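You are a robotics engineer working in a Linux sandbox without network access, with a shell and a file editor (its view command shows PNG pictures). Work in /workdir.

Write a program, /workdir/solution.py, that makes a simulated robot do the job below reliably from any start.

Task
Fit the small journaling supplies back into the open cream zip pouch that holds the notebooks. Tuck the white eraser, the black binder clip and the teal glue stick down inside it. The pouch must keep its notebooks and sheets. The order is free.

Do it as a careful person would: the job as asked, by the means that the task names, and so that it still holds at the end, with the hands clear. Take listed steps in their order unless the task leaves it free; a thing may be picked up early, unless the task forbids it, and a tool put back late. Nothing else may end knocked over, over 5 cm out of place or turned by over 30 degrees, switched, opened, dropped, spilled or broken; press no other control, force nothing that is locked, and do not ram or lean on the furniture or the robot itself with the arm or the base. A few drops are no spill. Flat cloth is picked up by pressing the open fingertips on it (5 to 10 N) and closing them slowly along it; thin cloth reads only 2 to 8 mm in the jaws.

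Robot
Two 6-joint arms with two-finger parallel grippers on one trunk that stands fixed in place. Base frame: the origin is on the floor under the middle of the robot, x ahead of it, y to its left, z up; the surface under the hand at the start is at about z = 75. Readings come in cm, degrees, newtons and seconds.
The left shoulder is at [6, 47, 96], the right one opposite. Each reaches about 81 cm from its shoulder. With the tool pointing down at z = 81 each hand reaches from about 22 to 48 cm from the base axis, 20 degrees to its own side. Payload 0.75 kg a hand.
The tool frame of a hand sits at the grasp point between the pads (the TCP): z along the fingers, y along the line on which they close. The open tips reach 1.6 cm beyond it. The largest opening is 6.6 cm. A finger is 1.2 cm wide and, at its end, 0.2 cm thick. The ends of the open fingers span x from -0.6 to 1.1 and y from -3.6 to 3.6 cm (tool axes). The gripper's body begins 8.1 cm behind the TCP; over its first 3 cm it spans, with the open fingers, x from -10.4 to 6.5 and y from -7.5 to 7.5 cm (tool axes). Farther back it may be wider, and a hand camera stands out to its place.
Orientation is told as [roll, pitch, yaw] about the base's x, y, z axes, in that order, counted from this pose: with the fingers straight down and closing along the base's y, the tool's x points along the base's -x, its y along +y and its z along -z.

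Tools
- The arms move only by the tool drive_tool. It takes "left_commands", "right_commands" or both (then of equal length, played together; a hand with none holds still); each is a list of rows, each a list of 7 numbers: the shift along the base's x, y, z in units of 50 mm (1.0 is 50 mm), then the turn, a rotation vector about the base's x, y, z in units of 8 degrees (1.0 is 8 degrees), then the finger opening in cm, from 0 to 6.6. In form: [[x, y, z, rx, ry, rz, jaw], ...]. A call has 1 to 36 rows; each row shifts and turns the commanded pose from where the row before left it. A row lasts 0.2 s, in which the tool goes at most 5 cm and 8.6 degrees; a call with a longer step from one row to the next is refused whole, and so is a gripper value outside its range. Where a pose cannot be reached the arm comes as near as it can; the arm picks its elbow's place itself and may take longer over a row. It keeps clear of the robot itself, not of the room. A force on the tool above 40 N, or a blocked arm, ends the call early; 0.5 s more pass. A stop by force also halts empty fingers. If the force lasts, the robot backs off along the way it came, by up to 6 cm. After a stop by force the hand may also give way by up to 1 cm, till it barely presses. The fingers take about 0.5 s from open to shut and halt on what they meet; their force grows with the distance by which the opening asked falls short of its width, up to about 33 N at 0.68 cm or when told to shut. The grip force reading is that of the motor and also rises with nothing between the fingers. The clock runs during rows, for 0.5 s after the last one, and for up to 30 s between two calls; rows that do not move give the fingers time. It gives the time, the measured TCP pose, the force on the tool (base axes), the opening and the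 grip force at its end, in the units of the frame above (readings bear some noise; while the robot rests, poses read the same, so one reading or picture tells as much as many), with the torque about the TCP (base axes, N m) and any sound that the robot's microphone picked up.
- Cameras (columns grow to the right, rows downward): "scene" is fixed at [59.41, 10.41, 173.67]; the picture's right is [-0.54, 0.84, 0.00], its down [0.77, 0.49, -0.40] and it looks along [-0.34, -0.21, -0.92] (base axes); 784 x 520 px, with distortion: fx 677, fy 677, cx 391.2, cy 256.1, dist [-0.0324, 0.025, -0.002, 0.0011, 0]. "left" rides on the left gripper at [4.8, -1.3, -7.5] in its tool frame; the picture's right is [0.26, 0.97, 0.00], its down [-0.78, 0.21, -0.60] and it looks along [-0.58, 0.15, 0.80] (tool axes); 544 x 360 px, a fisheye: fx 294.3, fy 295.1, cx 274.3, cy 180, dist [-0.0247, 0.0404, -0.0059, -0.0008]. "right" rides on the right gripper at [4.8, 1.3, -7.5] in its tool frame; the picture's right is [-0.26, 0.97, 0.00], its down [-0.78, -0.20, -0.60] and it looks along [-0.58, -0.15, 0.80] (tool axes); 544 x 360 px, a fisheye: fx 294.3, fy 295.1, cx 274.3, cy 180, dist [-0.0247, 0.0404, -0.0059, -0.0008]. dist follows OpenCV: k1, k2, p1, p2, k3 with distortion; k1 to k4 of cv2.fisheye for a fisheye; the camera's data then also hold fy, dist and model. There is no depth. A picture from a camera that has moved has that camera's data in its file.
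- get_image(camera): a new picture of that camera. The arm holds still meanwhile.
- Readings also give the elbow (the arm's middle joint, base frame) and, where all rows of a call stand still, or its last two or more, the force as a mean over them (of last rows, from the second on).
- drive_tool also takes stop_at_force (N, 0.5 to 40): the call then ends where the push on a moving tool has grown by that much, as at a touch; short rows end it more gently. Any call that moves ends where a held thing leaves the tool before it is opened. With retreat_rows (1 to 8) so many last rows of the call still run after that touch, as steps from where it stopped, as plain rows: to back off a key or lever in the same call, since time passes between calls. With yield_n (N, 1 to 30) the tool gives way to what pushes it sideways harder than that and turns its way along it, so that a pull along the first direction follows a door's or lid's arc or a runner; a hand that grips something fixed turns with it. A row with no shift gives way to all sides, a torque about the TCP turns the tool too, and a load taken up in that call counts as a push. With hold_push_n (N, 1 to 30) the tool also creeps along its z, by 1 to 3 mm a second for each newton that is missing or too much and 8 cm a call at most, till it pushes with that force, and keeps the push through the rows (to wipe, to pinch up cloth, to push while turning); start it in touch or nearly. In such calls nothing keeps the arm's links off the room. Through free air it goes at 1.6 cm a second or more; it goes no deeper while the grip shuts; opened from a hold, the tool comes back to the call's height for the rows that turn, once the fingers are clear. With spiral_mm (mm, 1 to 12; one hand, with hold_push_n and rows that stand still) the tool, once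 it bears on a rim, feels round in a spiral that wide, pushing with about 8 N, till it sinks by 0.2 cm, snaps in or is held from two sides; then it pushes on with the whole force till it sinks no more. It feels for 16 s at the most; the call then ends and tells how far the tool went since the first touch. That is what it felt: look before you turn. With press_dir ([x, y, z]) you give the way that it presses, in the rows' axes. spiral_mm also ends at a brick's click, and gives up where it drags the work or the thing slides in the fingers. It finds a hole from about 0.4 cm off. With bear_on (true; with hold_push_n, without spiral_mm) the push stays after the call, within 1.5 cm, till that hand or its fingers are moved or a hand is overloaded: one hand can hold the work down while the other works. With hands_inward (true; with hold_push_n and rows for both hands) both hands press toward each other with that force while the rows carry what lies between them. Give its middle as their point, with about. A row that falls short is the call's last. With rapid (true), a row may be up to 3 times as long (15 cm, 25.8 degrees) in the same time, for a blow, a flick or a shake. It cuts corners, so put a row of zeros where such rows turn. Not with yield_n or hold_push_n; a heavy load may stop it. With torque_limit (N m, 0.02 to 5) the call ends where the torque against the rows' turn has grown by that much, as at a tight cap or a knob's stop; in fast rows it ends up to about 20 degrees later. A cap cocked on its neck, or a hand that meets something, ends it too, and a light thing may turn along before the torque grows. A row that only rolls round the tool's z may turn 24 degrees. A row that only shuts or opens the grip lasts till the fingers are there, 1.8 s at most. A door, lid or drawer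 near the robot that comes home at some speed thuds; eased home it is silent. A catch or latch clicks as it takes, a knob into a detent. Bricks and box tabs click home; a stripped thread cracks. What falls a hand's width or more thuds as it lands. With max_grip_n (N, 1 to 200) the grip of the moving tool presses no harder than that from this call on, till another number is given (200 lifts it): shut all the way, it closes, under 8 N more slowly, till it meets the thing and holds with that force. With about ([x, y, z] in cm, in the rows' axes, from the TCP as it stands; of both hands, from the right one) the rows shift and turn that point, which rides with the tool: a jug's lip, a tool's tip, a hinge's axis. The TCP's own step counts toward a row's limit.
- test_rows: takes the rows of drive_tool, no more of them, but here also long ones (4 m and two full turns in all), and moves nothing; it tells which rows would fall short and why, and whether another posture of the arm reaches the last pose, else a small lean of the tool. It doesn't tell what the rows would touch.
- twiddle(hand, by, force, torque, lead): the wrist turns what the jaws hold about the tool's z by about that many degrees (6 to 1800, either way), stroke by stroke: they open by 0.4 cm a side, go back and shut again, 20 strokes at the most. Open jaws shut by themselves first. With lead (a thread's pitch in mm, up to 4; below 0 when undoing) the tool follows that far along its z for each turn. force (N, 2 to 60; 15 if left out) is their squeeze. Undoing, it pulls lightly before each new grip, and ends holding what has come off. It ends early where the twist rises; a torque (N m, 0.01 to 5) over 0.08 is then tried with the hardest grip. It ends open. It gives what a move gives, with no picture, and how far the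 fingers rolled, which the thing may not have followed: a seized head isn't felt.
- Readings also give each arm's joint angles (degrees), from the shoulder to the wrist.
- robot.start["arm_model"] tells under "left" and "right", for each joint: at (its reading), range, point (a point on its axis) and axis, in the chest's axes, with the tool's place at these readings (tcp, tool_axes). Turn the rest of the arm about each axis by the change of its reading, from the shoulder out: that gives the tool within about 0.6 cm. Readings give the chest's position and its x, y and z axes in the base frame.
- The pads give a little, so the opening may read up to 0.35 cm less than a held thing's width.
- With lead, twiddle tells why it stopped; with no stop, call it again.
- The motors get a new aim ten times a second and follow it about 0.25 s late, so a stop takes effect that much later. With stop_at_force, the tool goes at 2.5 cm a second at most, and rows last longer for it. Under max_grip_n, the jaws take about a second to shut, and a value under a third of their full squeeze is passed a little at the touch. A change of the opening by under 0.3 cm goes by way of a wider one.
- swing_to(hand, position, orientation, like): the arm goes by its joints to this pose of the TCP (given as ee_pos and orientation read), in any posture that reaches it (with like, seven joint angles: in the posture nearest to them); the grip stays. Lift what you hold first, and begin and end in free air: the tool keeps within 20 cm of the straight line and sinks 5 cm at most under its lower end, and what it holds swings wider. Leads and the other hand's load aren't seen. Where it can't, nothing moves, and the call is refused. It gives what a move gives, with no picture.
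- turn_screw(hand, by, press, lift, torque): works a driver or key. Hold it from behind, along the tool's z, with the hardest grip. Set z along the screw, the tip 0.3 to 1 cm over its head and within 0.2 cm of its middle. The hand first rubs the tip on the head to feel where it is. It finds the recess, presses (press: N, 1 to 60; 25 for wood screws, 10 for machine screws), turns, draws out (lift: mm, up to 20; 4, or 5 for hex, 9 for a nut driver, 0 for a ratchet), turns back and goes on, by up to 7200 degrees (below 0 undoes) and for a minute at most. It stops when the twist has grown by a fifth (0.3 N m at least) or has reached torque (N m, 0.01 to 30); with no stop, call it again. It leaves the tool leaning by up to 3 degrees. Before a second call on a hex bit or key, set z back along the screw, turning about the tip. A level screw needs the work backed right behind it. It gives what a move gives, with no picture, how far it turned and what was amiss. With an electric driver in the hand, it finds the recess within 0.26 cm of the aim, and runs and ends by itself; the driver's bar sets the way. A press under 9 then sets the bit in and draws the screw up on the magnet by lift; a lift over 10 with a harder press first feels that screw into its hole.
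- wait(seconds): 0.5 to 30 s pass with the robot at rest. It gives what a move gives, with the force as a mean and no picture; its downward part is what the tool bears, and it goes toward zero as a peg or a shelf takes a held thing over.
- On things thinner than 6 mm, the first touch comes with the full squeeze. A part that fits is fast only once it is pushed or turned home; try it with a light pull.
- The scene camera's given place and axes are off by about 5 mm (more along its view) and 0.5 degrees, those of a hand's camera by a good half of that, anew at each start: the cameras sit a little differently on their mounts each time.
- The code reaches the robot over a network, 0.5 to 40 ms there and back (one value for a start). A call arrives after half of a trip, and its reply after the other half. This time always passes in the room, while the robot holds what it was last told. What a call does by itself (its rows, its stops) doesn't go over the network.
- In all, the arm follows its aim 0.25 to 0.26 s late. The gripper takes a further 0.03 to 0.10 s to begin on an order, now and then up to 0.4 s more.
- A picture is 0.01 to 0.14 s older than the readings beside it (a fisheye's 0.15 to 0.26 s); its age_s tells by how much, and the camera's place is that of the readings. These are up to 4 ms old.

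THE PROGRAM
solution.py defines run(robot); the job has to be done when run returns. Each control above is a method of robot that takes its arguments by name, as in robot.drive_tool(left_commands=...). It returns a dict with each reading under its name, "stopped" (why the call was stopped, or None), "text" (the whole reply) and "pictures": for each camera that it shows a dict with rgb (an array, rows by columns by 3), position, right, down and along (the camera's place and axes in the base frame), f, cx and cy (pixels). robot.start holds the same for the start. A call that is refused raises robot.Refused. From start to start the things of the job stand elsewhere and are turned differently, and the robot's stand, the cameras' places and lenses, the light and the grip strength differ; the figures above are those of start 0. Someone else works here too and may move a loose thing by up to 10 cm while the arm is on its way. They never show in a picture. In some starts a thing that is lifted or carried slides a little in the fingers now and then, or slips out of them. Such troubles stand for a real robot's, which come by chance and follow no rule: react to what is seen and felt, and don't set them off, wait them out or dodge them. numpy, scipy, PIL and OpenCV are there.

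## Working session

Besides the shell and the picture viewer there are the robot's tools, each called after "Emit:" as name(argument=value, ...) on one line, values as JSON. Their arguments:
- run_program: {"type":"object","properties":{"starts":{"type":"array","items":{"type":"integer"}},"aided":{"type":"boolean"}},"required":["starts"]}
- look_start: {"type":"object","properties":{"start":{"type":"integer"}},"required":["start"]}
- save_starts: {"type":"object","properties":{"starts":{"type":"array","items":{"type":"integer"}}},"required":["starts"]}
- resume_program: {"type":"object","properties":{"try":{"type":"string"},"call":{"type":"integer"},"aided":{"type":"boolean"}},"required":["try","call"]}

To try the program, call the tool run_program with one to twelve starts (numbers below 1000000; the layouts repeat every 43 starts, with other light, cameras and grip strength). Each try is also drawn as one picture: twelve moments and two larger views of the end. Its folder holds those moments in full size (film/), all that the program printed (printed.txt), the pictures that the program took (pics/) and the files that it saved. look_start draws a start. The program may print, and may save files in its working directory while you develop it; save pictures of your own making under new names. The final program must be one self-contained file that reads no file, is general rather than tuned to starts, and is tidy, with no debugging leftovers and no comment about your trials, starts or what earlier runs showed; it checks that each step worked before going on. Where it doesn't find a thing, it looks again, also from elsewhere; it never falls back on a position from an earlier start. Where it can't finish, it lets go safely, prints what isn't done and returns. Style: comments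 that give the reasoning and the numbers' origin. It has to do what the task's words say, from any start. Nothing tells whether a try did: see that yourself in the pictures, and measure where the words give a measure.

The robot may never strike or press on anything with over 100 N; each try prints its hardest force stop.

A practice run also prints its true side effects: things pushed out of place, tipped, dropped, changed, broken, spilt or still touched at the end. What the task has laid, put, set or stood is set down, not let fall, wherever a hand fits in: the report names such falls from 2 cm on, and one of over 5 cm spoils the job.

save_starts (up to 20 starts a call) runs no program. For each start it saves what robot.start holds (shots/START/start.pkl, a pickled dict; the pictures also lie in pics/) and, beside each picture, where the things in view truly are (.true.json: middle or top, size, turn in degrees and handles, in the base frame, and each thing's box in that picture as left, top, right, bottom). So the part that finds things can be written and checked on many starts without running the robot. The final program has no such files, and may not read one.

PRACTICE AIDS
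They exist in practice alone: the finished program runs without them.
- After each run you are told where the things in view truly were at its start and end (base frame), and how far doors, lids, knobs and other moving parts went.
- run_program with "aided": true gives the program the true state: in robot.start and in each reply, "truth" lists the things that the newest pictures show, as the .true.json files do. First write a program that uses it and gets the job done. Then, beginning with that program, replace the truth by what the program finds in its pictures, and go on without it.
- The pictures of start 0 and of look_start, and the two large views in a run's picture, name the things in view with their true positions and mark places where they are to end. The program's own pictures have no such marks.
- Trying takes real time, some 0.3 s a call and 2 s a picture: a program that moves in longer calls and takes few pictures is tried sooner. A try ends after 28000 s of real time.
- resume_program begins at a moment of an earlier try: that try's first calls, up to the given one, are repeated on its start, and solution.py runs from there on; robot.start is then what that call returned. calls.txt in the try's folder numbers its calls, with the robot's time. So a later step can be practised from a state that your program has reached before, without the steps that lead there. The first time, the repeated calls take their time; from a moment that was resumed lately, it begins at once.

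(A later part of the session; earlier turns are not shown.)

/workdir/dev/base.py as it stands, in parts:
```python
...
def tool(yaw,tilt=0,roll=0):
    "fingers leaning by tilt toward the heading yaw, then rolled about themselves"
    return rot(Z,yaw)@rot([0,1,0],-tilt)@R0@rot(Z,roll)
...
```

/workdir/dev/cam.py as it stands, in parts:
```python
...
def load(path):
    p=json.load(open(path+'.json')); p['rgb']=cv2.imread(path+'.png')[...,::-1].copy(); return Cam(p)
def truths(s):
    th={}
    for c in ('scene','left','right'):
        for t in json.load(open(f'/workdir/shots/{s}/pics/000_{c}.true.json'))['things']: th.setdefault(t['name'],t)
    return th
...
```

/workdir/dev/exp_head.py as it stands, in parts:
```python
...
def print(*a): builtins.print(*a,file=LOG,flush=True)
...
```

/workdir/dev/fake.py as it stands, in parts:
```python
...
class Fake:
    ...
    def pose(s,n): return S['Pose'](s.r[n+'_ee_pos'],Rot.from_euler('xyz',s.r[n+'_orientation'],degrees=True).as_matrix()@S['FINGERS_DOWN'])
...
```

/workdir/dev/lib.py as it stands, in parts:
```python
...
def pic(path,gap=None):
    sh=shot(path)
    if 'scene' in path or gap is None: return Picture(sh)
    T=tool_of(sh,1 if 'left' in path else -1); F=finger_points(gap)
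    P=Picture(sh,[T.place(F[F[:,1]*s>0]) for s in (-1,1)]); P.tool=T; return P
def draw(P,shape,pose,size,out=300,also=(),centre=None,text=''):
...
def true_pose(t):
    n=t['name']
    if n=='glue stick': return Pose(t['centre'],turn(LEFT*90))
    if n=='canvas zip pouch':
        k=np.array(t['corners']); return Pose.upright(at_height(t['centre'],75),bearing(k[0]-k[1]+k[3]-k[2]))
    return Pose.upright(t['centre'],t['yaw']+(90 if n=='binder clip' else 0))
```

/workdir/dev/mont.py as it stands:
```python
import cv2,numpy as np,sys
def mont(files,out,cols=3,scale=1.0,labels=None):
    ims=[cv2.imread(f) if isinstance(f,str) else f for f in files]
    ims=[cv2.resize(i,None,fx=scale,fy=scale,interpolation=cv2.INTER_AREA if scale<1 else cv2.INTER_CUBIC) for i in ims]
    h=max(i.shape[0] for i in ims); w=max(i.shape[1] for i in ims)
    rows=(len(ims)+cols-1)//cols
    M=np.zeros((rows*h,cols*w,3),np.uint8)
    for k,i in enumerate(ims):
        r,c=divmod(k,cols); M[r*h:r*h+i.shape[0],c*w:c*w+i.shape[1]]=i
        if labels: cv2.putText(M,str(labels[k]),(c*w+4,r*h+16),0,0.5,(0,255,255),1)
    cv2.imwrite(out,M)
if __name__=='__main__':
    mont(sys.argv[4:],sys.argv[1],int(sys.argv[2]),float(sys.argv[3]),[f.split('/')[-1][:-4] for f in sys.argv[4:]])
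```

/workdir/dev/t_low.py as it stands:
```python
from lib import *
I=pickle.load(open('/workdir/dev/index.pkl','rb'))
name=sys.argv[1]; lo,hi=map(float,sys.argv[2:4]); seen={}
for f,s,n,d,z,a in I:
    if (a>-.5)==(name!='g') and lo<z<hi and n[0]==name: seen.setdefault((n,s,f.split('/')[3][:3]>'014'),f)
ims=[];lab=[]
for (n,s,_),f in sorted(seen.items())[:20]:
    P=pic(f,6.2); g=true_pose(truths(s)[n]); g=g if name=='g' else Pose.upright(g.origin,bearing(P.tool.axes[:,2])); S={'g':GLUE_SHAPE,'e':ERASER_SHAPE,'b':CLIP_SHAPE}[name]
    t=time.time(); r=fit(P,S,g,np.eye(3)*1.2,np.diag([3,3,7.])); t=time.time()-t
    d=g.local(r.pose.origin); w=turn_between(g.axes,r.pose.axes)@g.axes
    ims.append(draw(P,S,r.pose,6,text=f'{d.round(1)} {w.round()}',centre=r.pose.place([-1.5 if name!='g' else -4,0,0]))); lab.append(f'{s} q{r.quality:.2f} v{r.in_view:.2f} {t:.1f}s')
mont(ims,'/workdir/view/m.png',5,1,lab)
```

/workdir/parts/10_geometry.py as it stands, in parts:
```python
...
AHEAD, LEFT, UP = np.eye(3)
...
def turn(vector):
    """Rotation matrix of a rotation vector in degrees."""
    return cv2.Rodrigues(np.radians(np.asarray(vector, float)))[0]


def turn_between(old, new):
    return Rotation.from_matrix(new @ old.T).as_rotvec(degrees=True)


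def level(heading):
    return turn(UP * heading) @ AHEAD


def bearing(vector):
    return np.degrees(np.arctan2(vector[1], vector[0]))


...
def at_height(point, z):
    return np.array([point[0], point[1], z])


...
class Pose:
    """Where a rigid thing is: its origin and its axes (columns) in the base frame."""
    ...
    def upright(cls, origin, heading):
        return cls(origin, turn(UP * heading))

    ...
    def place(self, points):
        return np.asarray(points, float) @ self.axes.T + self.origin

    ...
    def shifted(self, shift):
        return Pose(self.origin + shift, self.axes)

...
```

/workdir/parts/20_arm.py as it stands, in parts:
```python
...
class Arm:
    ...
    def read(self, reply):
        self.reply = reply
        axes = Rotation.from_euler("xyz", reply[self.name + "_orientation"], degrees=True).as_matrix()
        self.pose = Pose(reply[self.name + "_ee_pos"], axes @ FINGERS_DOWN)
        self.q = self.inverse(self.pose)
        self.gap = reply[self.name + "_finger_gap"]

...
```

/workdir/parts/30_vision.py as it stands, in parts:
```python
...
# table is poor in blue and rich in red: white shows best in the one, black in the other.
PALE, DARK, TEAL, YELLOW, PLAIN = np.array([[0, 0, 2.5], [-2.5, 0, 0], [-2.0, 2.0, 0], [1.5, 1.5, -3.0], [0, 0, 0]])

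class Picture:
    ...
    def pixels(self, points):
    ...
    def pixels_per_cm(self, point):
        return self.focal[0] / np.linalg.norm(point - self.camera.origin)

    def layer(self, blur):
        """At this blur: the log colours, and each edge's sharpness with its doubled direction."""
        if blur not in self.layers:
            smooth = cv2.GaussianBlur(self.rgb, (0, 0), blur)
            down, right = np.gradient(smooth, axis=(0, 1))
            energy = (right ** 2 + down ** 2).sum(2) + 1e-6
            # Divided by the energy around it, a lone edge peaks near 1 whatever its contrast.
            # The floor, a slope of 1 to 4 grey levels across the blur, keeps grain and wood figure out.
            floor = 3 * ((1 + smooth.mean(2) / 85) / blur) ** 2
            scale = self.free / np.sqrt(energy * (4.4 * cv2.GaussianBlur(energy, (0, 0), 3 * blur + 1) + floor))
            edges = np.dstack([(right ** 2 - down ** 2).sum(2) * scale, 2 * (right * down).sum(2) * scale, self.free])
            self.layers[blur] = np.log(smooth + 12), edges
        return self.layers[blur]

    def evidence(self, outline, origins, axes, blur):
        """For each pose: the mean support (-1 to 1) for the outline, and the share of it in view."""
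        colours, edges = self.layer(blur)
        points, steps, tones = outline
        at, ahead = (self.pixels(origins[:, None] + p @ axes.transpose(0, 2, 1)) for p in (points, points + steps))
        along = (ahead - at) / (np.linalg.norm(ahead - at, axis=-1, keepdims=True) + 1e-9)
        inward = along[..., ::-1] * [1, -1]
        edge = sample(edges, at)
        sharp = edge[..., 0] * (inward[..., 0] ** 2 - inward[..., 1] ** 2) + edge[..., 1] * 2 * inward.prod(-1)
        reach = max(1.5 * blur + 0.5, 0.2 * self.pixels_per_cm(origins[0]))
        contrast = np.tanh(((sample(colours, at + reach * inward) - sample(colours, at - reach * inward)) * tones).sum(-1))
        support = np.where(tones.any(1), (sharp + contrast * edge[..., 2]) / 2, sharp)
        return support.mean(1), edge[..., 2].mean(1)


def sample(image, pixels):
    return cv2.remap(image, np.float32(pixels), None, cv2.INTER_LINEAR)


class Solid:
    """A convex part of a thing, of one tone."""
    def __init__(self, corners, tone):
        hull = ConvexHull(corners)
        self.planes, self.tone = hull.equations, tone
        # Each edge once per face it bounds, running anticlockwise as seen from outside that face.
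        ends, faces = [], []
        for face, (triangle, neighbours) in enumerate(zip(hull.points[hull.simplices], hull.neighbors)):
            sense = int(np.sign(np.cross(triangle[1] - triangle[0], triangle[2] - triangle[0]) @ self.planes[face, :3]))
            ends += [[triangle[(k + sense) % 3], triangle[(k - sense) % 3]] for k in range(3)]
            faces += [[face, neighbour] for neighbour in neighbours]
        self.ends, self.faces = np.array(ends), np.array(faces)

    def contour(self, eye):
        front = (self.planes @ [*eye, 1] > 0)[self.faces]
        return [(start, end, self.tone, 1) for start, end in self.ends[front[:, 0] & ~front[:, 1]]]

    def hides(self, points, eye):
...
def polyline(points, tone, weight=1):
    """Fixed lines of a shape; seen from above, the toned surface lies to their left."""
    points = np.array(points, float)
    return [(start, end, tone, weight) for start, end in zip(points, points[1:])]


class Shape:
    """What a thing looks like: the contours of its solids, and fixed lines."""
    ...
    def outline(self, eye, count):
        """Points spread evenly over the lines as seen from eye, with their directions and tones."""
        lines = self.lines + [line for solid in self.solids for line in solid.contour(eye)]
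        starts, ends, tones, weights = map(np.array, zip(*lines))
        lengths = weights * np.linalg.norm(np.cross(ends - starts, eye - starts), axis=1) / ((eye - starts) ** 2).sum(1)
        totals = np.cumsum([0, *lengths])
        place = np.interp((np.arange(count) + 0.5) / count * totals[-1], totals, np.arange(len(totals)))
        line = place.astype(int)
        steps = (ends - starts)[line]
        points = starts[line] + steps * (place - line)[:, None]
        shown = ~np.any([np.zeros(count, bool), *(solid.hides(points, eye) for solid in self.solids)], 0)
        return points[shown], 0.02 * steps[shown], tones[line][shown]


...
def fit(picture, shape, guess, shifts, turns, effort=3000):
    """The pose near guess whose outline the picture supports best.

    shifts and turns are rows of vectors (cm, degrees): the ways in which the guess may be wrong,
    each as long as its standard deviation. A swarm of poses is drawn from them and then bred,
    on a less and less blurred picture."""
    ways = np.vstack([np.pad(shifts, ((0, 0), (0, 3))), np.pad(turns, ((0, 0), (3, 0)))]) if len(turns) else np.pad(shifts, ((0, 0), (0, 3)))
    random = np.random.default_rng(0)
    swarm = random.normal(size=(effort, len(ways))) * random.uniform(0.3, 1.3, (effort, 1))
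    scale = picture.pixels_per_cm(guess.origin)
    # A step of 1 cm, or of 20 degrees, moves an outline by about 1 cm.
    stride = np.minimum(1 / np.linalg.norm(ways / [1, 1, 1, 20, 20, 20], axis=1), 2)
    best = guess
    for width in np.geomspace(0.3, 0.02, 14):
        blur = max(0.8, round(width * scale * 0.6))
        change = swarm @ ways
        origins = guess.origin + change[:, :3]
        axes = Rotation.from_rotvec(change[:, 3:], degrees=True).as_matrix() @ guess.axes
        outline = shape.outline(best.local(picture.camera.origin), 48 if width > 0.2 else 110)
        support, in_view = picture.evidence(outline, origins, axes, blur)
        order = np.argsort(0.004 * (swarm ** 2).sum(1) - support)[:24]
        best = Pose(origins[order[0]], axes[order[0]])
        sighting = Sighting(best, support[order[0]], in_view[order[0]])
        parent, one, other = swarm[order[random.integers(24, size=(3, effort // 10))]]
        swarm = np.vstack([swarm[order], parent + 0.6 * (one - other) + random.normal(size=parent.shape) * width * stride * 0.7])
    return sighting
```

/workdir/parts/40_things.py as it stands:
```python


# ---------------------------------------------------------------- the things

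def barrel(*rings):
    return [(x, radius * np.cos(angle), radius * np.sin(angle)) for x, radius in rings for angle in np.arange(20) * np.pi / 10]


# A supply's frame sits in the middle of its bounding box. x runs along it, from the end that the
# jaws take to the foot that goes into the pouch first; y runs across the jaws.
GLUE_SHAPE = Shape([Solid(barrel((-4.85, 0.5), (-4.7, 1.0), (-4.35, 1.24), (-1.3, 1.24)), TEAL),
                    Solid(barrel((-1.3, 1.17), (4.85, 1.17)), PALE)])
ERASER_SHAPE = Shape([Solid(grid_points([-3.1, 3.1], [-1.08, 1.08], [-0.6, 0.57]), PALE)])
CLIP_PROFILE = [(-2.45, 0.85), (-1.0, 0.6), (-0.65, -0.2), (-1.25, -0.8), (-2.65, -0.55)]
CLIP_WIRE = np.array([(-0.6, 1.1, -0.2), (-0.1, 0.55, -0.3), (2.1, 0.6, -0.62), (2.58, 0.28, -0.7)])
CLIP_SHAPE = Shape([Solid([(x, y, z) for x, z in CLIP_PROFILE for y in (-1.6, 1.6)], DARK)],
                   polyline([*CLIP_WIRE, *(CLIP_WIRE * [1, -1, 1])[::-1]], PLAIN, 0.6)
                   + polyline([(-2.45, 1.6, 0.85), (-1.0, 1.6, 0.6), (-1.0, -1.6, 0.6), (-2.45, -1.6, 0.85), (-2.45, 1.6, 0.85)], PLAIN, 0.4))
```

View /workdir/view/m.png

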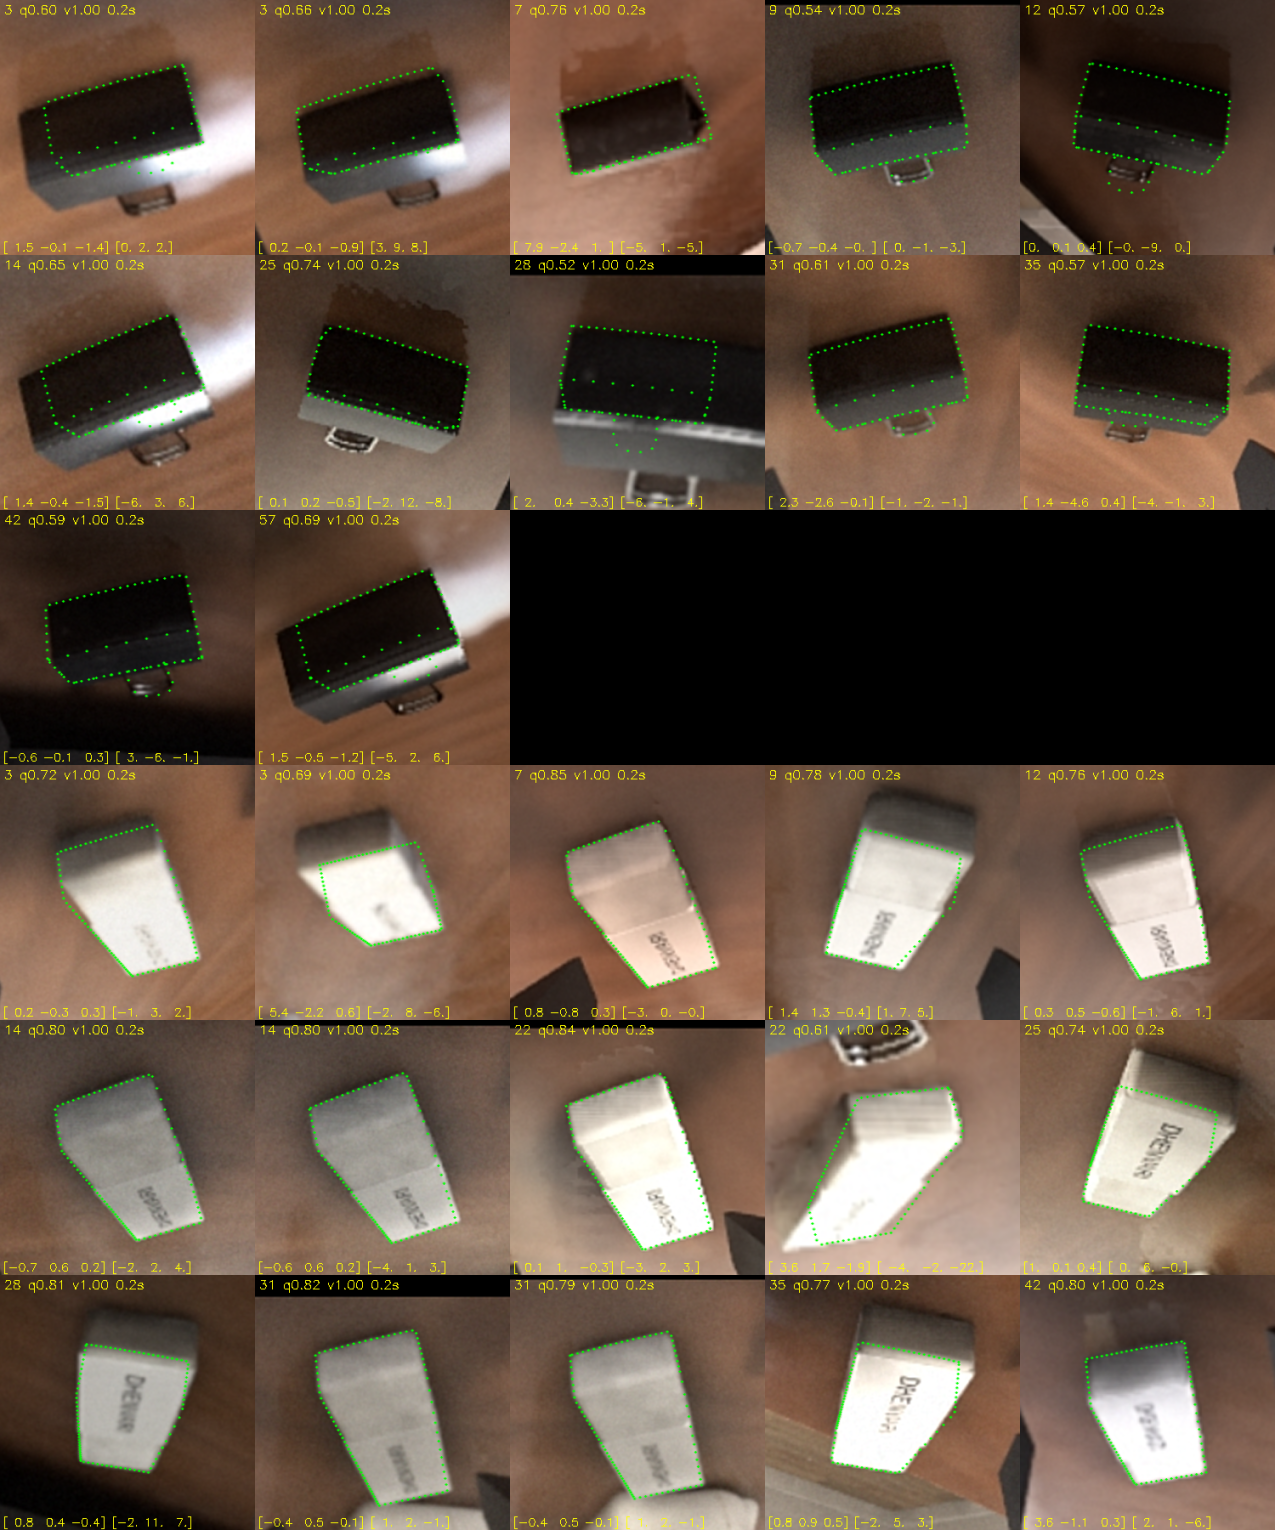

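```bash
cd /workdir/dev; python - <<'E'
p='/workdir/parts/30_vision.py'; s=open(p).read()
s=s.replace("np.array([[0, 0, 2.5], [-2.5, 0, 0],","np.array([[-1.5, 0, 3.5], [-3.5, 0, 1.5],")
a=s.index("            # Divided by the energy"); b=s.index("            edges = np.dstack")
s=s[:a]+'''            # Measured against the steepest slope nearby, an edge peaks at 1 whatever its contrast.
            # The floor, a slope of 1 to 4 grey levels across the blur, keeps grain and wood figure out.
            floor = 3 * ((0.7 + smooth.mean(2) / 85) / blur) ** 2
            window = cv2.getStructuringElement(cv2.MORPH_ELLIPSE, (2 * round(2 * blur + 1) + 1,) * 2)
            scale = self.free / (cv2.dilate(energy, window) + floor)
'''+s[b:]
a=s.index("    def evidence"); b=s.index("def sample")
s=s[:a]+'''    def evidence(self, outline, origins, axes, blur):
        """Per pose and outline point: the support (-1 to 1), whether it is in view, and its length."""
        colours, edges = self.layer(blur)
        points, steps, tones = outline
        at, ahead = (self.pixels(origins[:, None] + p @ axes.transpose(0, 2, 1)) for p in (points, points + steps))
        length = np.linalg.norm(ahead - at, axis=-1) + 1e-9
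        inward = (ahead - at)[..., ::-1] * [1, -1] / length[..., None]
        edge = sample(edges, at)
        sharp = edge[..., 0] * (inward[..., 0] ** 2 - inward[..., 1] ** 2) + edge[..., 1] * 2 * inward.prod(-1)
        reach = max(1.5 * blur + 0.5, 0.15 * self.pixels_per_cm(origins[0]))
        contrast = np.tanh(((sample(colours, at + reach * inward) - sample(colours, at - reach * inward)) * tones).sum(-1))
        return np.where(tones.any(1), 0.65 * sharp + 0.35 * contrast * edge[..., 2], sharp), edge[..., 2], length


'''+s[b:]
s=s.replace('''        return [(start, end, self.tone, 1) for start, end in self.ends[front[:, 0] & ~front[:, 1]]]
''','''        return ([(start, end, self.tone, 1) for start, end in self.ends[front[:, 0] & ~front[:, 1]]]
                + [(start, end, PLAIN, 0.7) for start, end in self.ends[front.all(1) & self.creases]])
''')
s=s.replace('''np.array(ends), np.array(faces)
''','''np.array(ends), np.array(faces)
        normals = self.planes[self.faces, :3]
        self.creases = ((normals[:, 0] * normals[:, 1]).sum(1) < 0.65) & (self.faces[:, 0] < self.faces[:, 1])
''')
s=s.replace("0.02 * steps[shown]","0.02 * (steps / lengths[line, None] * weights[line, None] * totals[-1] / count)[shown]")
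s=s.replace('''        support, in_view = picture.evidence(outline, origins, axes, blur)
        order = np.argsort(0.004 * (swarm ** 2).sum(1) - support)[:24]
''','''        support, in_view, length = picture.evidence(outline, origins, axes, blur)
        # Summed by length, so that matching all of a thing beats matching one face of it.
        merit = ((support - 0.15 * in_view) * length).sum(1) / np.median(length.sum(1))
        order = np.argsort(0.006 * (swarm ** 2).sum(1) - merit)[:24]
''')
s=s.replace("support[order[0]], in_view[order[0]])","support[order[0]].mean(), in_view[order[0]].mean())")
open(p,'w').write(s)
p='/workdir/parts/40_things.py'; s=open(p).read()
a=s.index("\n                   + polyline([(-2.45"); s=s[:a]+")\n"
open(p,'w').write(s)
s=open('t_low.py').read().replace("np.diag([3,3,7.])","np.diag([2.5,2.5,6.])").replace("if (a>-.5)","if (n[0],s) not in (('b',7),('e',57)) and (a>-.5)")
open('t_low.py','w').write(s)
E
cat > both.sh <<'E'
python t_low.py b $1 $2; cp ../view/m.png ../view/a.png; python t_low.py e $1 $2; python -c "
import cv2,numpy as np
a=cv2.imread('../view/a.png');b=cv2.imread('../view/m.png'); cv2.imwrite('../view/m.png',cv2.resize(np.vstack([a[:600],b[:900]]),None,fx=.8,fy=.8,interpolation=cv2.INTER_AREA))"
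E
sh both.sh 81 83.5
```

```text
(no output)
```

View /workdir/view/m.png

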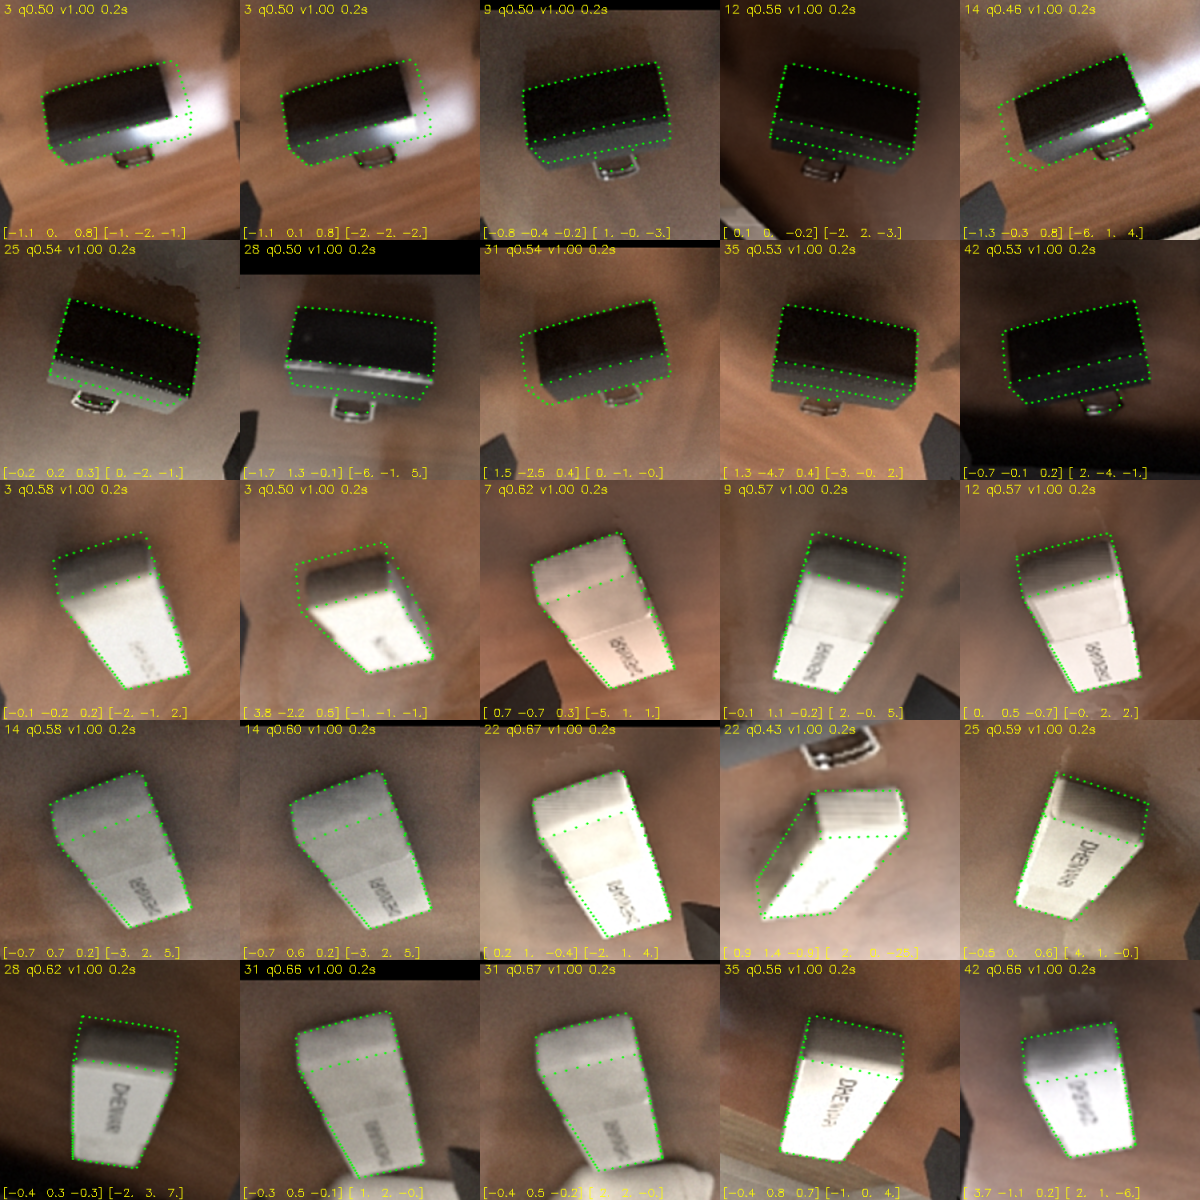

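```bash
cd /workdir/dev; cat > clipshape.py <<'E'
from lib import *
from scipy.optimize import minimize
I=pickle.load(open('/workdir/dev/index.pkl','rb')); seen={}
for f,s,n,d,z,a in I:
    if a>-.5 and 81<z<86 and n[0]=='b' and s not in(7,57): seen.setdefault((s,z>83.5),f)
D=[]
for (s,_),f in seen.items():
    P=pic(f,6.2); h=bearing(P.tool.axes[:,2]); up=P.tool.origin[2]
    D.append([P,Pose.upright(at_height(P.tool.origin+level(h)*2.65,75.85),h)])
for n in ('009','011'): D.append([pic(f'/workdir/runs/018_start35/pics/{n}_left',6.6),true_pose(truths(35)['binder clip']).shifted(UP*.7)])
def shape(h,l,slope,tipz,lip):
    R=turn(LEFT*slope); prof=[(0,h/2),(l,h/2),(lip,0),(l,-h/2),(0,-h/2)]
    W=np.array([(lip,1.1,0),(lip+.5,.55,0),(4.75,.6,tipz),(5.23,.28,tipz)])
    T=lambda p:np.array(p)@R.T+[-2.65,0,0]
    return Shape([Solid(T([(x,y,z) for x,z in prof for y in (-1.6,1.6)]),DARK)],polyline(T([*W,*(W*[1,-1,1])[::-1]]),PLAIN,.6))
def total(p,show=False):
    S=shape(*p); R=[fit(P,S,g,np.eye(3)*1.0,np.diag([2.5,2.5,5.]),2000) for P,g in D]
    if show: mont([draw(P,S,r.pose,6.5,centre=r.pose.place([-1,0,0]),out=240,text=f'{r.quality:.2f} {(turn_between(g.axes,r.pose.axes)@g.axes).round()}') for (P,g),r in zip(D,R)],'/workdir/view/m.png',6)
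    w=np.median([(turn_between(g.axes,r.pose.axes)@g.axes)[1] for (P,g),r in zip(D,R)])
    return np.mean([r.quality for r in R]),w,[round(r.quality,2) for r in R[-2:]]
for p in [(1.45,1.45,10,0,1.95),(1.65,1.5,0,0,2.0),(1.65,1.5,5,0,2.0),(1.55,1.5,0,0,2.0),(1.75,1.5,0,0,2.0),(1.65,1.7,0,0,2.0),(1.65,1.3,0,0,2.0),(1.65,1.5,0,-.25,2.0),(1.65,1.5,0,.2,2.0)]: print(p,total(p))
total((1.65,1.5,0,0,2.0),True)
E
python clipshape.py
```

```text
(1.45, 1.45, 10, 0, 1.95) (np.float64(0.5037312487254642), np.float64(-1.8718999147313515), [np.float64(0.43), np.float64(0.4)])
(1.65, 1.5, 0, 0, 2.0) (np.float64(0.5729686801974221), np.float64(4.107790838204407), [np.float64(0.4), np.float64(0.36)])
(1.65, 1.5, 5, 0, 2.0) (np.float64(0.5815172319309354), np.float64(0.38484962079183005), [np.float64(0.4), np.float64(0.38)])
(1.55, 1.5, 0, 0, 2.0) (np.float64(0.5642483454214676), np.float64(2.1512620411598995), [np.float64(0.4), np.float64(0.39)])
(1.75, 1.5, 0, 0, 2.0) (np.float64(0.5302337198477562), np.float64(2.193881736622637), [np.float64(0.38), np.float64(0.37)])
(1.65, 1.7, 0, 0, 2.0) (np.float64(0.5133530603291566), np.float64(3.1895215769577936), [np.float64(0.4), np.float64(0.36)])
(1.65, 1.3, 0, 0, 2.0) (np.float64(0.5350443694556588), np.float64(0.6501495227344916), [np.float64(0.36), np.float64(0.35)])
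(1.65, 1.5, 0, -0.25, 2.0) (np.float64(0.5721164146915969), np.float64(2.365674449913239), [np.float64(0.38), np.float64(0.36)])
(1.65, 1.5, 0, 0.2, 2.0) (np.float64(0.5562174803370985), np.float64(3.2768821269342303), [np.float64(0.4), np.float64(0.34)])
```

View /workdir/view/m.png

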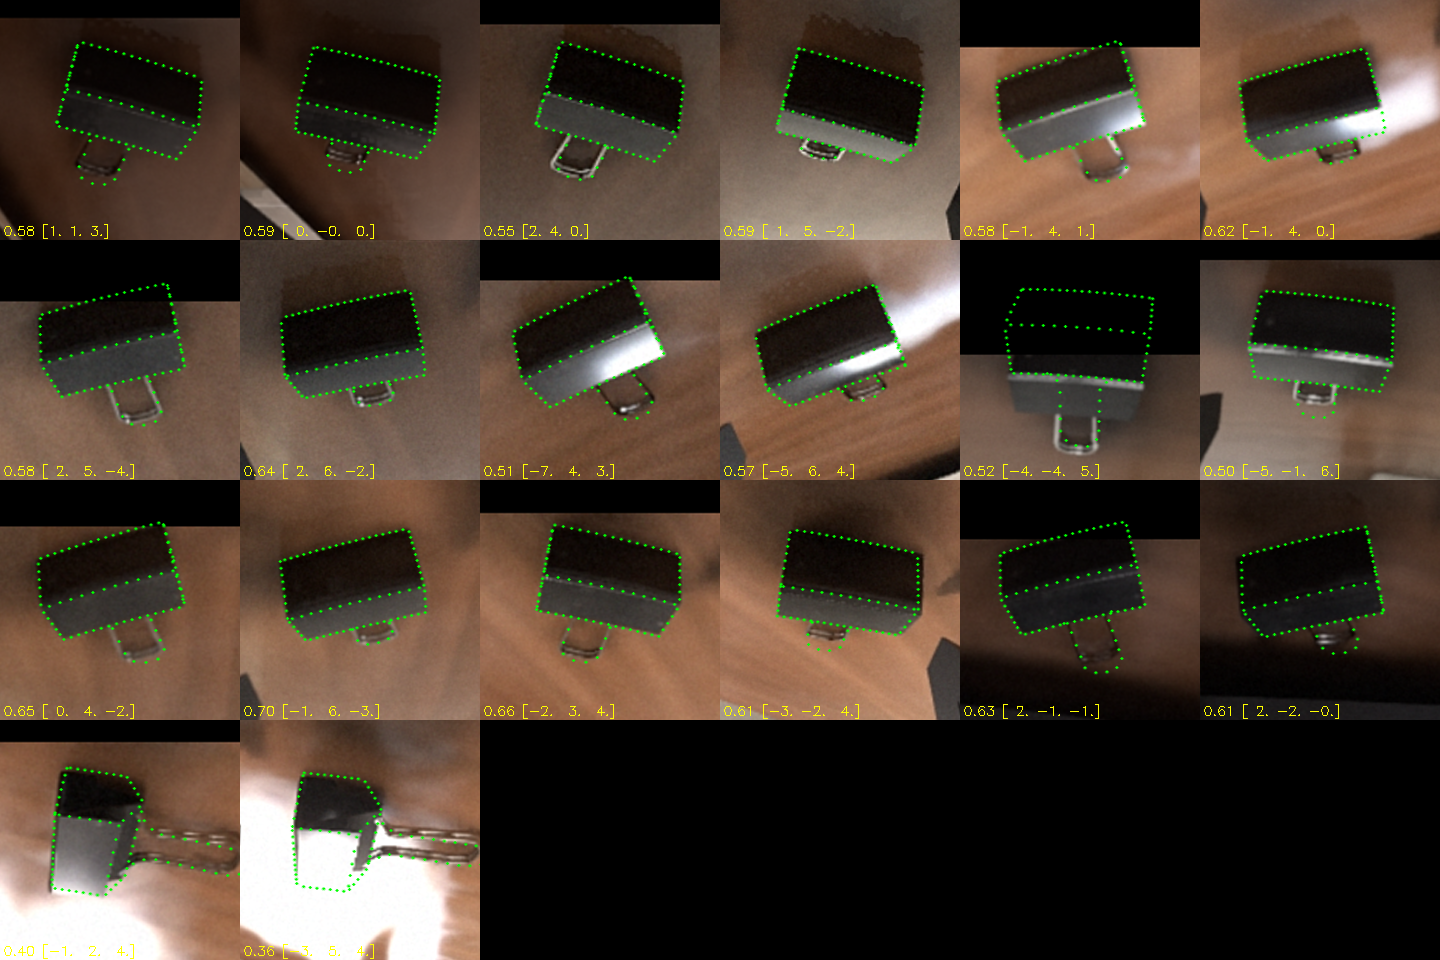

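```bash
cd /workdir; python - <<'E'
p='/workdir/parts/40_things.py'; s=open(p).read()
a=s.index('CLIP_PROFILE'); b=s.index('CLIP_SHAPE')
s=s[:a]+'''CLIP_PROFILE = [(-2.65, 0.81), (-1.15, 0.81), (-0.65, 0), (-1.15, -0.81), (-2.65, -0.81)]
CLIP_WIRE = np.array([(-0.65, 1.1, 0), (-0.15, 0.55, 0), (2.1, 0.6, -0.1), (2.58, 0.28, -0.15)])
'''+s[b:]
open(p,'w').write(s)
E
for s in 28 31 42 57; do echo == $s; grep -v -e '^take' -e '^(-5.5' -e '^off' runs/017_start$s/log.txt | sed 's/ | kr/ kr/; s/gl -.*\] | \(bi\|er\)/\1/; s/| ca .*//' | cut -c1-130; done
```

```text
== 28
L-
glue stick left 60 50 [ 35.  28.  75.  41.  39. 124.] -146.0 2 [90.4, 100.3]
(-8.7, 0.2, 79) [-0.2  0.   0. ] Fz 5.3  gl -8.9,-0.2,84.1 t3 [79.2, 89.0] 
END  gl -8.3,0.2,80.7 t0 [75.9, 85.6] 
relayed
binder clip left 86 50 [28. 39. 64. 51. 64. 95.] -12.0 91 [91.5, 97.1]
(0, 0, 87.3) [0.1 0.  0.2] Fz -6.7  bi 0.1,0.1,89.9 t90 [87.2, 92.7] 
 (0,-2.45,86.7) lag-0.1 bi u-0.1 v-2.2 z89.2 t90 kr-2.7 gr-1.5 ye-0.0 wh1.5
 (0,-2.45,84.6) lag-1.4 bi u-0.5 v-2.5 z85.9 t90 kr-3.2 gr-1.4 ye0.1 wh1.6 bl2.5
 (0,-2.65,83) lag0.4 bi u-0.0 v-2.8 z86.1 t90 kr-3.4 gr-1.5 ye-0.0 wh1.5 bl2.4
 (0,-2.84,82.2) lag1.2 bi u-0.1 v-2.5 z86.0 t90 kr-3.2 gr-1.6 ye-0.1 wh1.4 bl2.4
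END  bi 0.8,-2.6,77.9 t83 [74.8, 80.9] | gl -8.4,-0.0,80.9 t4 [75.9, 85.8] 
bi u0.8 v-2.6 z77.9 t83 kr-3.5 gr-1.2 ye0.2 wh1.6
eraser left 86 50 [28. 39. 64. 52. 63. 95.] -55.0 93 [89.1, 95.5]
(-3.2, 0, 87.3) [-0.  -0.   0.1] Fz -1.1  bi 0.8,-2.6,77.9 t83 [74.8, 80.9] 
 (-3.2,-3.05,86.7) lag0.0 bi u0.8 v-2.6 z77.9 t83 | er u-3.0 v-3.0 z89.8 t93 kr-3.6 gr-1.2 ye0.2 wh1.6 bl2.4
 (-3.2,-3.05,84.6) lag-0.4 bi u-1.7 v-2.2 z76.7 t85 | er u-3.7 v-2.9 z87.3 t93 kr-2.9 gr-1.2 ye0.2 wh1.6 bl2.4
 (-3.2,-3.06,83) lag0.4 bi u-1.7 v-2.2 z76.7 t85 | er u-3.0 v-3.2 z86.6 t93 kr-3.0 gr-1.2 ye0.2 wh1.6 bl2.4
 (-3.2,-3.08,82.2) lag-0.7 bi u-1.8 v-2.3 z76.6 t86 | er u-3.5 v-2.9 z84.7 t93 kr-2.8 gr-1.2 ye0.2 wh1.6 bl2.4
 (-3.2,-3.10,81.4) lag0.6 bi u-1.8 v-2.3 z76.6 t86 | er u-2.9 v-3.2 z85.2 t93 kr-2.9 gr-1.3 ye0.1 wh1.6 bl2.4
END  bi -2.1,-2.3,76.7 t87 [74.7, 78.7] | gl -8.4,-0.0,80.9 t4 [75.9, 85.8] 
bi u-2.1 v-2.3 z76.7 t87 kr-3.0 gr-1.3 ye0.1 wh1.6 bl2.4
== 31
R-
glue stick left 60 50 [ 43.  42.  50.  27.  44. 144.] 80.0 8 [91.6, 101.7]
(-8.7, 0.2, 79) [-0.1  0.   0.2] Fz 4.6  er -13.3,-4.6,75.6 t0 [75.0, 76.2] 
END  er -13.3,-4.6,75.6 t0 [75.0, 76.2] 
relayed
binder clip right 86 50 [ 31.  32.  76.  51.  46. 105.] 170.0 90 [91.0, 96.4]
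(0, 0, 87.3) [-0.1 -0.1  0.1] Fz -2.9  bi -0.1,-0.1,90.0 t90 [87.3, 92.8] 
 (0,-3.75,86.7) lag0.1 bi u-0.1 v-3.6 z89.6 t90 kr-2.7 gr-1.5 ye-0.1 wh1.5
 (0,-3.75,84.6) lag-0.5 bi u-0.1 v-3.9 z86.9 t90 kr-2.7 gr-1.6 ye-0.1 wh1.5
 (0,-3.55,83) lag0.3 bi u0.0 v-3.3 z86.2 t90 kr-2.5 gr-1.6 ye-0.1 wh1.5
 (0,-3.36,82.2) lag-0.2 bi u-0.1 v-3.4 z84.8 t90 kr-2.5 gr-1.6 ye-0.1 wh1.4 bl2.4
 (0,-3.10,81.4) lag0.3 bi u0.2 v-2.8 z84.5 t90 kr-2.1 gr-1.2 ye0.3 wh1.7 bl2.6
END  bi -2.2,-3.4,77.8 t87 [75.0, 80.5] | er -13.3,-4.6,75.6 t0 [75.0, 76.2] | gl -8.4,-0.1,80.6 t5 [75.6, 85.5] 
bi u-2.2 v-3.4 z77.8 t87 kr-2.5 gr-1.5 ye-0.0 wh1.4
eraser right 86 50 [ 31.  32.  76.  51.  46. 104.] 86.0 89 [90.3, 96.5]
(-3.2, 0, 87.3) [ 0.1 -0.   0.3] Fz -8.4  bi -2.2,-3.4,77.8 t87 [75.0, 80.5] 
 (-3.2,-3.05,86.7) lag0.1 bi u-2.2 v-3.5 z77.7 t88 | er u-3.2 v-3.1 z90.0 t89 kr-2.5 gr-1.5 ye-0.1 wh1.3
 (-3.2,-3.05,84.6) lag-0.2 bi u-2.2 v-3.5 z77.7 t88 | er u-3.4 v-3.1 z87.6 t90 kr-2.5 gr-1.5 ye-0.1 wh1.3 bl2.4
 (-3.2,-3.06,83) lag-0.1 bi u-2.2 v-3.5 z77.7 t88 | er u-3.2 v-3.2 z86.2 t89 kr-2.5 gr-1.5 ye-0.1 wh1.3 bl2.4
 (-3.2,-3.08,82.2) lag-0.0 bi u-2.2 v-3.5 z77.7 t88 | er u-3.2 v-3.1 z85.4 t90 kr-2.5 gr-1.5 ye-0.1 wh1.3 bl2.3
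 (-3.2,-3.10,81.4) lag0.0 bi u-2.2 v-3.4 z77.7 t87 | er u-3.2 v-3.1 z84.7 t90 kr-2.4 gr-1.5 ye-0.1 wh1.3 bl2.3
END  bi -2.2,-3.4,77.7 t89 [75.0, 80.5] | er -3.5,-3.2,83.4 t89 [80.2, 86.6] | gl -8.3,-0.2,80.6 t5 [75.6, 85.5] 
bi u-2.2 v-3.4 z77.7 t89 | er u-3.5 v-3.2 z83.4 t89 kr-2.5 gr-1.6 ye-0.1 wh1.3
== 42
R+e
glue stick left 60 50 [ 43.  43.  49.  27.  44. 144.] -118.0 2 [90.5, 100.3]
(-8.7, 0.2, 79) [-0.2  0.1  0. ] Fz 4.9  gl -8.9,0.3,83.9 t2 [79.0, 88.8] 
END  gl -8.4,0.2,80.9 t1 [76.0, 85.8] 
relayed
eraser right 86 50 [ 31.  32.  76.  51.  46. 104.] 159.0 89 [89.2, 95.6]
(0, 0, 87.3) [0.1 0.3 0.4] Fz -6.8  er 0.1,0.3,90.9 t90 [87.7, 94.1] 
 (0,3.05,86.7) lag-0.2 er u-0.1 v2.9 z89.5 t89 kr-2.6 ye-0.0 wh1.5
 (0,3.05,84.0) lag0.8 er u-0.1 v3.1 z87.9 t90 kr-2.6 gr-1.5 ye-0.0 wh1.6 bl2.6
 (0,3.45,86.7) lag-0.2 er u-0.2 v3.5 z89.6 t89 kr-2.6 ye-0.0 wh1.5 bl2.5
 (0,3.45,84.0) lag-0.1 er u-0.2 v3.2 z86.9 t89 kr-2.7 gr-1.6 ye-0.1 wh1.4 bl2.4
 (0,3.34,83) lag0.2 er u0.2 v3.5 z86.2 t90 kr-2.6 gr-1.5 ye-0.0 wh1.5 bl2.5
 (0,3.24,82.2) lag-0.2 er u-0.2 v3.2 z85.0 t89 kr-2.7 gr-1.6 ye-0.1 wh1.4 bl2.3
 (0,3.10,81.4) lag-0.2 er u-0.1 v3.0 z84.2 t89 kr-2.9 gr-1.8 ye-0.3 wh1.2 bl2.1
END  er -0.0,3.1,78.7 t90 [75.6, 81.8] | gl -8.3,0.3,80.8 t1 [76.0, 85.7] 
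er u-0.0 v3.1 z78.7 t90 kr-2.6 gr-1.5 ye-0.0 wh1.4
binder clip right 86 50 [ 32.  32.  76.  51.  46. 104.] 169.0 89 [90.3, 95.7]
(-3.2, 0, 87.3) [-0.1  0.  -0. ] Fz -0.4  bi -3.3,0.1,89.9 t89 [87.2, 92.6] 
 (-3.2,2.45,86.7) lag-0.0 bi u-3.2 v2.4 z89.4 t89 | er u-0.0 v3.1 z78.7 t90 kr-2.6 gr-1.5 ye-0.0 wh1.4 bl2.3
 (-3.2,2.45,84.0) lag-0.2 bi u-3.5 v2.3 z86.4 t89 | er u-0.0 v3.1 z78.7 t90 kr-2.6 gr-1.5 ye-0.0 wh1.4 bl2.3
 (-3.2,2.65,83) lag0.2 bi u-2.9 v2.7 z85.8 t89 | er u-0.0 v3.1 z78.7 t90 kr-2.6 gr-1.5 ye-0.0 wh1.4 bl2.3
 (-3.2,2.84,82.2) lag-0.2 bi u-3.5 v2.6 z84.7 t89 | er u-0.0 v3.1 z78.7 t90 kr-2.6 gr-1.5 ye-0.0 wh1.4 bl2.3
 (-3.2,3.10,81.4) lag0.3 bi u-2.8 v3.1 z84.3 t89 | er u-0.0 v3.1 z78.7 t90 kr-2.6 gr-1.5 ye-0.0 wh1.4 bl2.3
END  bi -3.0,2.8,77.8 t76 [75.0, 80.7] | er -0.0,3.1,78.6 t90 [75.5, 81.8] | gl -8.3,0.3,80.8 t0 [76.0, 85.7] 
bi u-3.0 v2.8 z77.8 t76 | er u-0.0 v3.1 z78.6 t90 kr-2.6 gr-1.5 ye-0.0 wh1.4
== 57
R-e
glue stick left 60 50 [ 43.  43.  49.  27.  44. 144.] -162.0 3 [90.6, 100.4]
(-8.7, 0.2, 79) [-0.2  0.1  0.1] Fz 5.9  gl -8.9,0.3,84.0 t3 [79.1, 88.9] 
END  gl -8.4,0.2,81.0 t1 [76.1, 85.9] 
moved
eraser right 86 50 [ 31.  32.  76.  51.  46. 104.] -4.0 89 [90.2, 96.6]
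(0, 0, 87.3) [0.  0.2 0.4] Fz -7.5  er -0.0,0.2,90.8 t89 [87.6, 94.0] 
 (0,-3.05,86.7) lag-0.1 er u0.0 v-3.0 z89.8 t89 kr-2.7 gr-1.5 ye-0.1 wh1.5
 (0,-3.05,84.6) lag0.1 er u-0.1 v-3.2 z87.8 t89 kr-3.0 gr-1.5 ye-0.1 wh1.4
 (0,-3.06,83) lag-0.2 er u-0.1 v-3.1 z86.0 t89 kr-3.5 gr-1.5 ye-0.1 wh1.4
 (0,-3.08,82.2) lag-0.1 er u-0.1 v-3.1 z85.3 t89 kr-3.6 gr-1.6 ye-0.1 wh1.4
 (0,-3.10,81.4) lag0.2 er u-0.1 v-3.1 z84.8 t89 kr-4.2 gr-1.6 ye-0.1 wh1.4
END  er 0.3,-2.9,78.6 t90 [75.4, 81.9] | gl -8.4,0.1,81.0 t0 [76.2, 85.9] 
er u0.3 v-2.9 z78.6 t90 kr-3.5 gr-1.5 ye-0.0
binder clip right 86 50 [ 31.  32.  76.  51.  46. 105.] 165.0 86 [89.7, 95.3]
(-3.2, 0, 87.3) [ 0.2 -0.   0.5] Fz -5.7  bi -3.0,0.1,90.5 t87 [87.6, 93.3] 
 (-3.2,-3.75,86.7) lag0.1 bi u-3.2 v-3.8 z89.5 t87 | er u0.3 v-2.9 z78.6 t90 kr-3.5 gr-1.5 ye-0.0 wh1.5
 (-3.2,-3.75,84.6) lag-0.3 bi u-3.4 v-4.0 z87.1 t87 | er u0.2 v-2.9 z78.6 t90 kr-3.6 gr-1.5 ye-0.1 wh1.5 bl2.4
 (-3.2,-3.55,83) lag0.2 bi u-3.2 v-3.4 z85.9 t87 | er u0.2 v-2.9 z78.6 t90 kr-3.5 gr-1.5 ye-0.1 wh1.5 bl2.4
 (-3.2,-3.36,82.2) lag-0.3 bi u-3.5 v-3.5 z84.7 t87 | er u0.1 v-2.9 z78.6 t90 kr-3.7 gr-1.5 ye-0.1 wh1.4 bl2.4
 (-3.2,-3.10,81.4) lag0.4 bi u-3.1 v-2.9 z84.5 t87 | er u0.1 v-2.9 z78.6 t90 kr-3.9 gr-1.4 ye-0.0 wh1.5 bl2.5
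END  bi -4.1,-3.3,77.4 t91 [74.4, 80.3] | er 0.1,-2.9,78.6 t90 [75.3, 81.8] | gl -8.4,-0.1,81.0 t2 [76.1, 85.9] 
bi u-4.1 v-3.3 z77.4 t91 | er u0.1 v-2.9 z78.6 t90 kr-3.8 gr-1.5 ye-0.0 wh1.5
```

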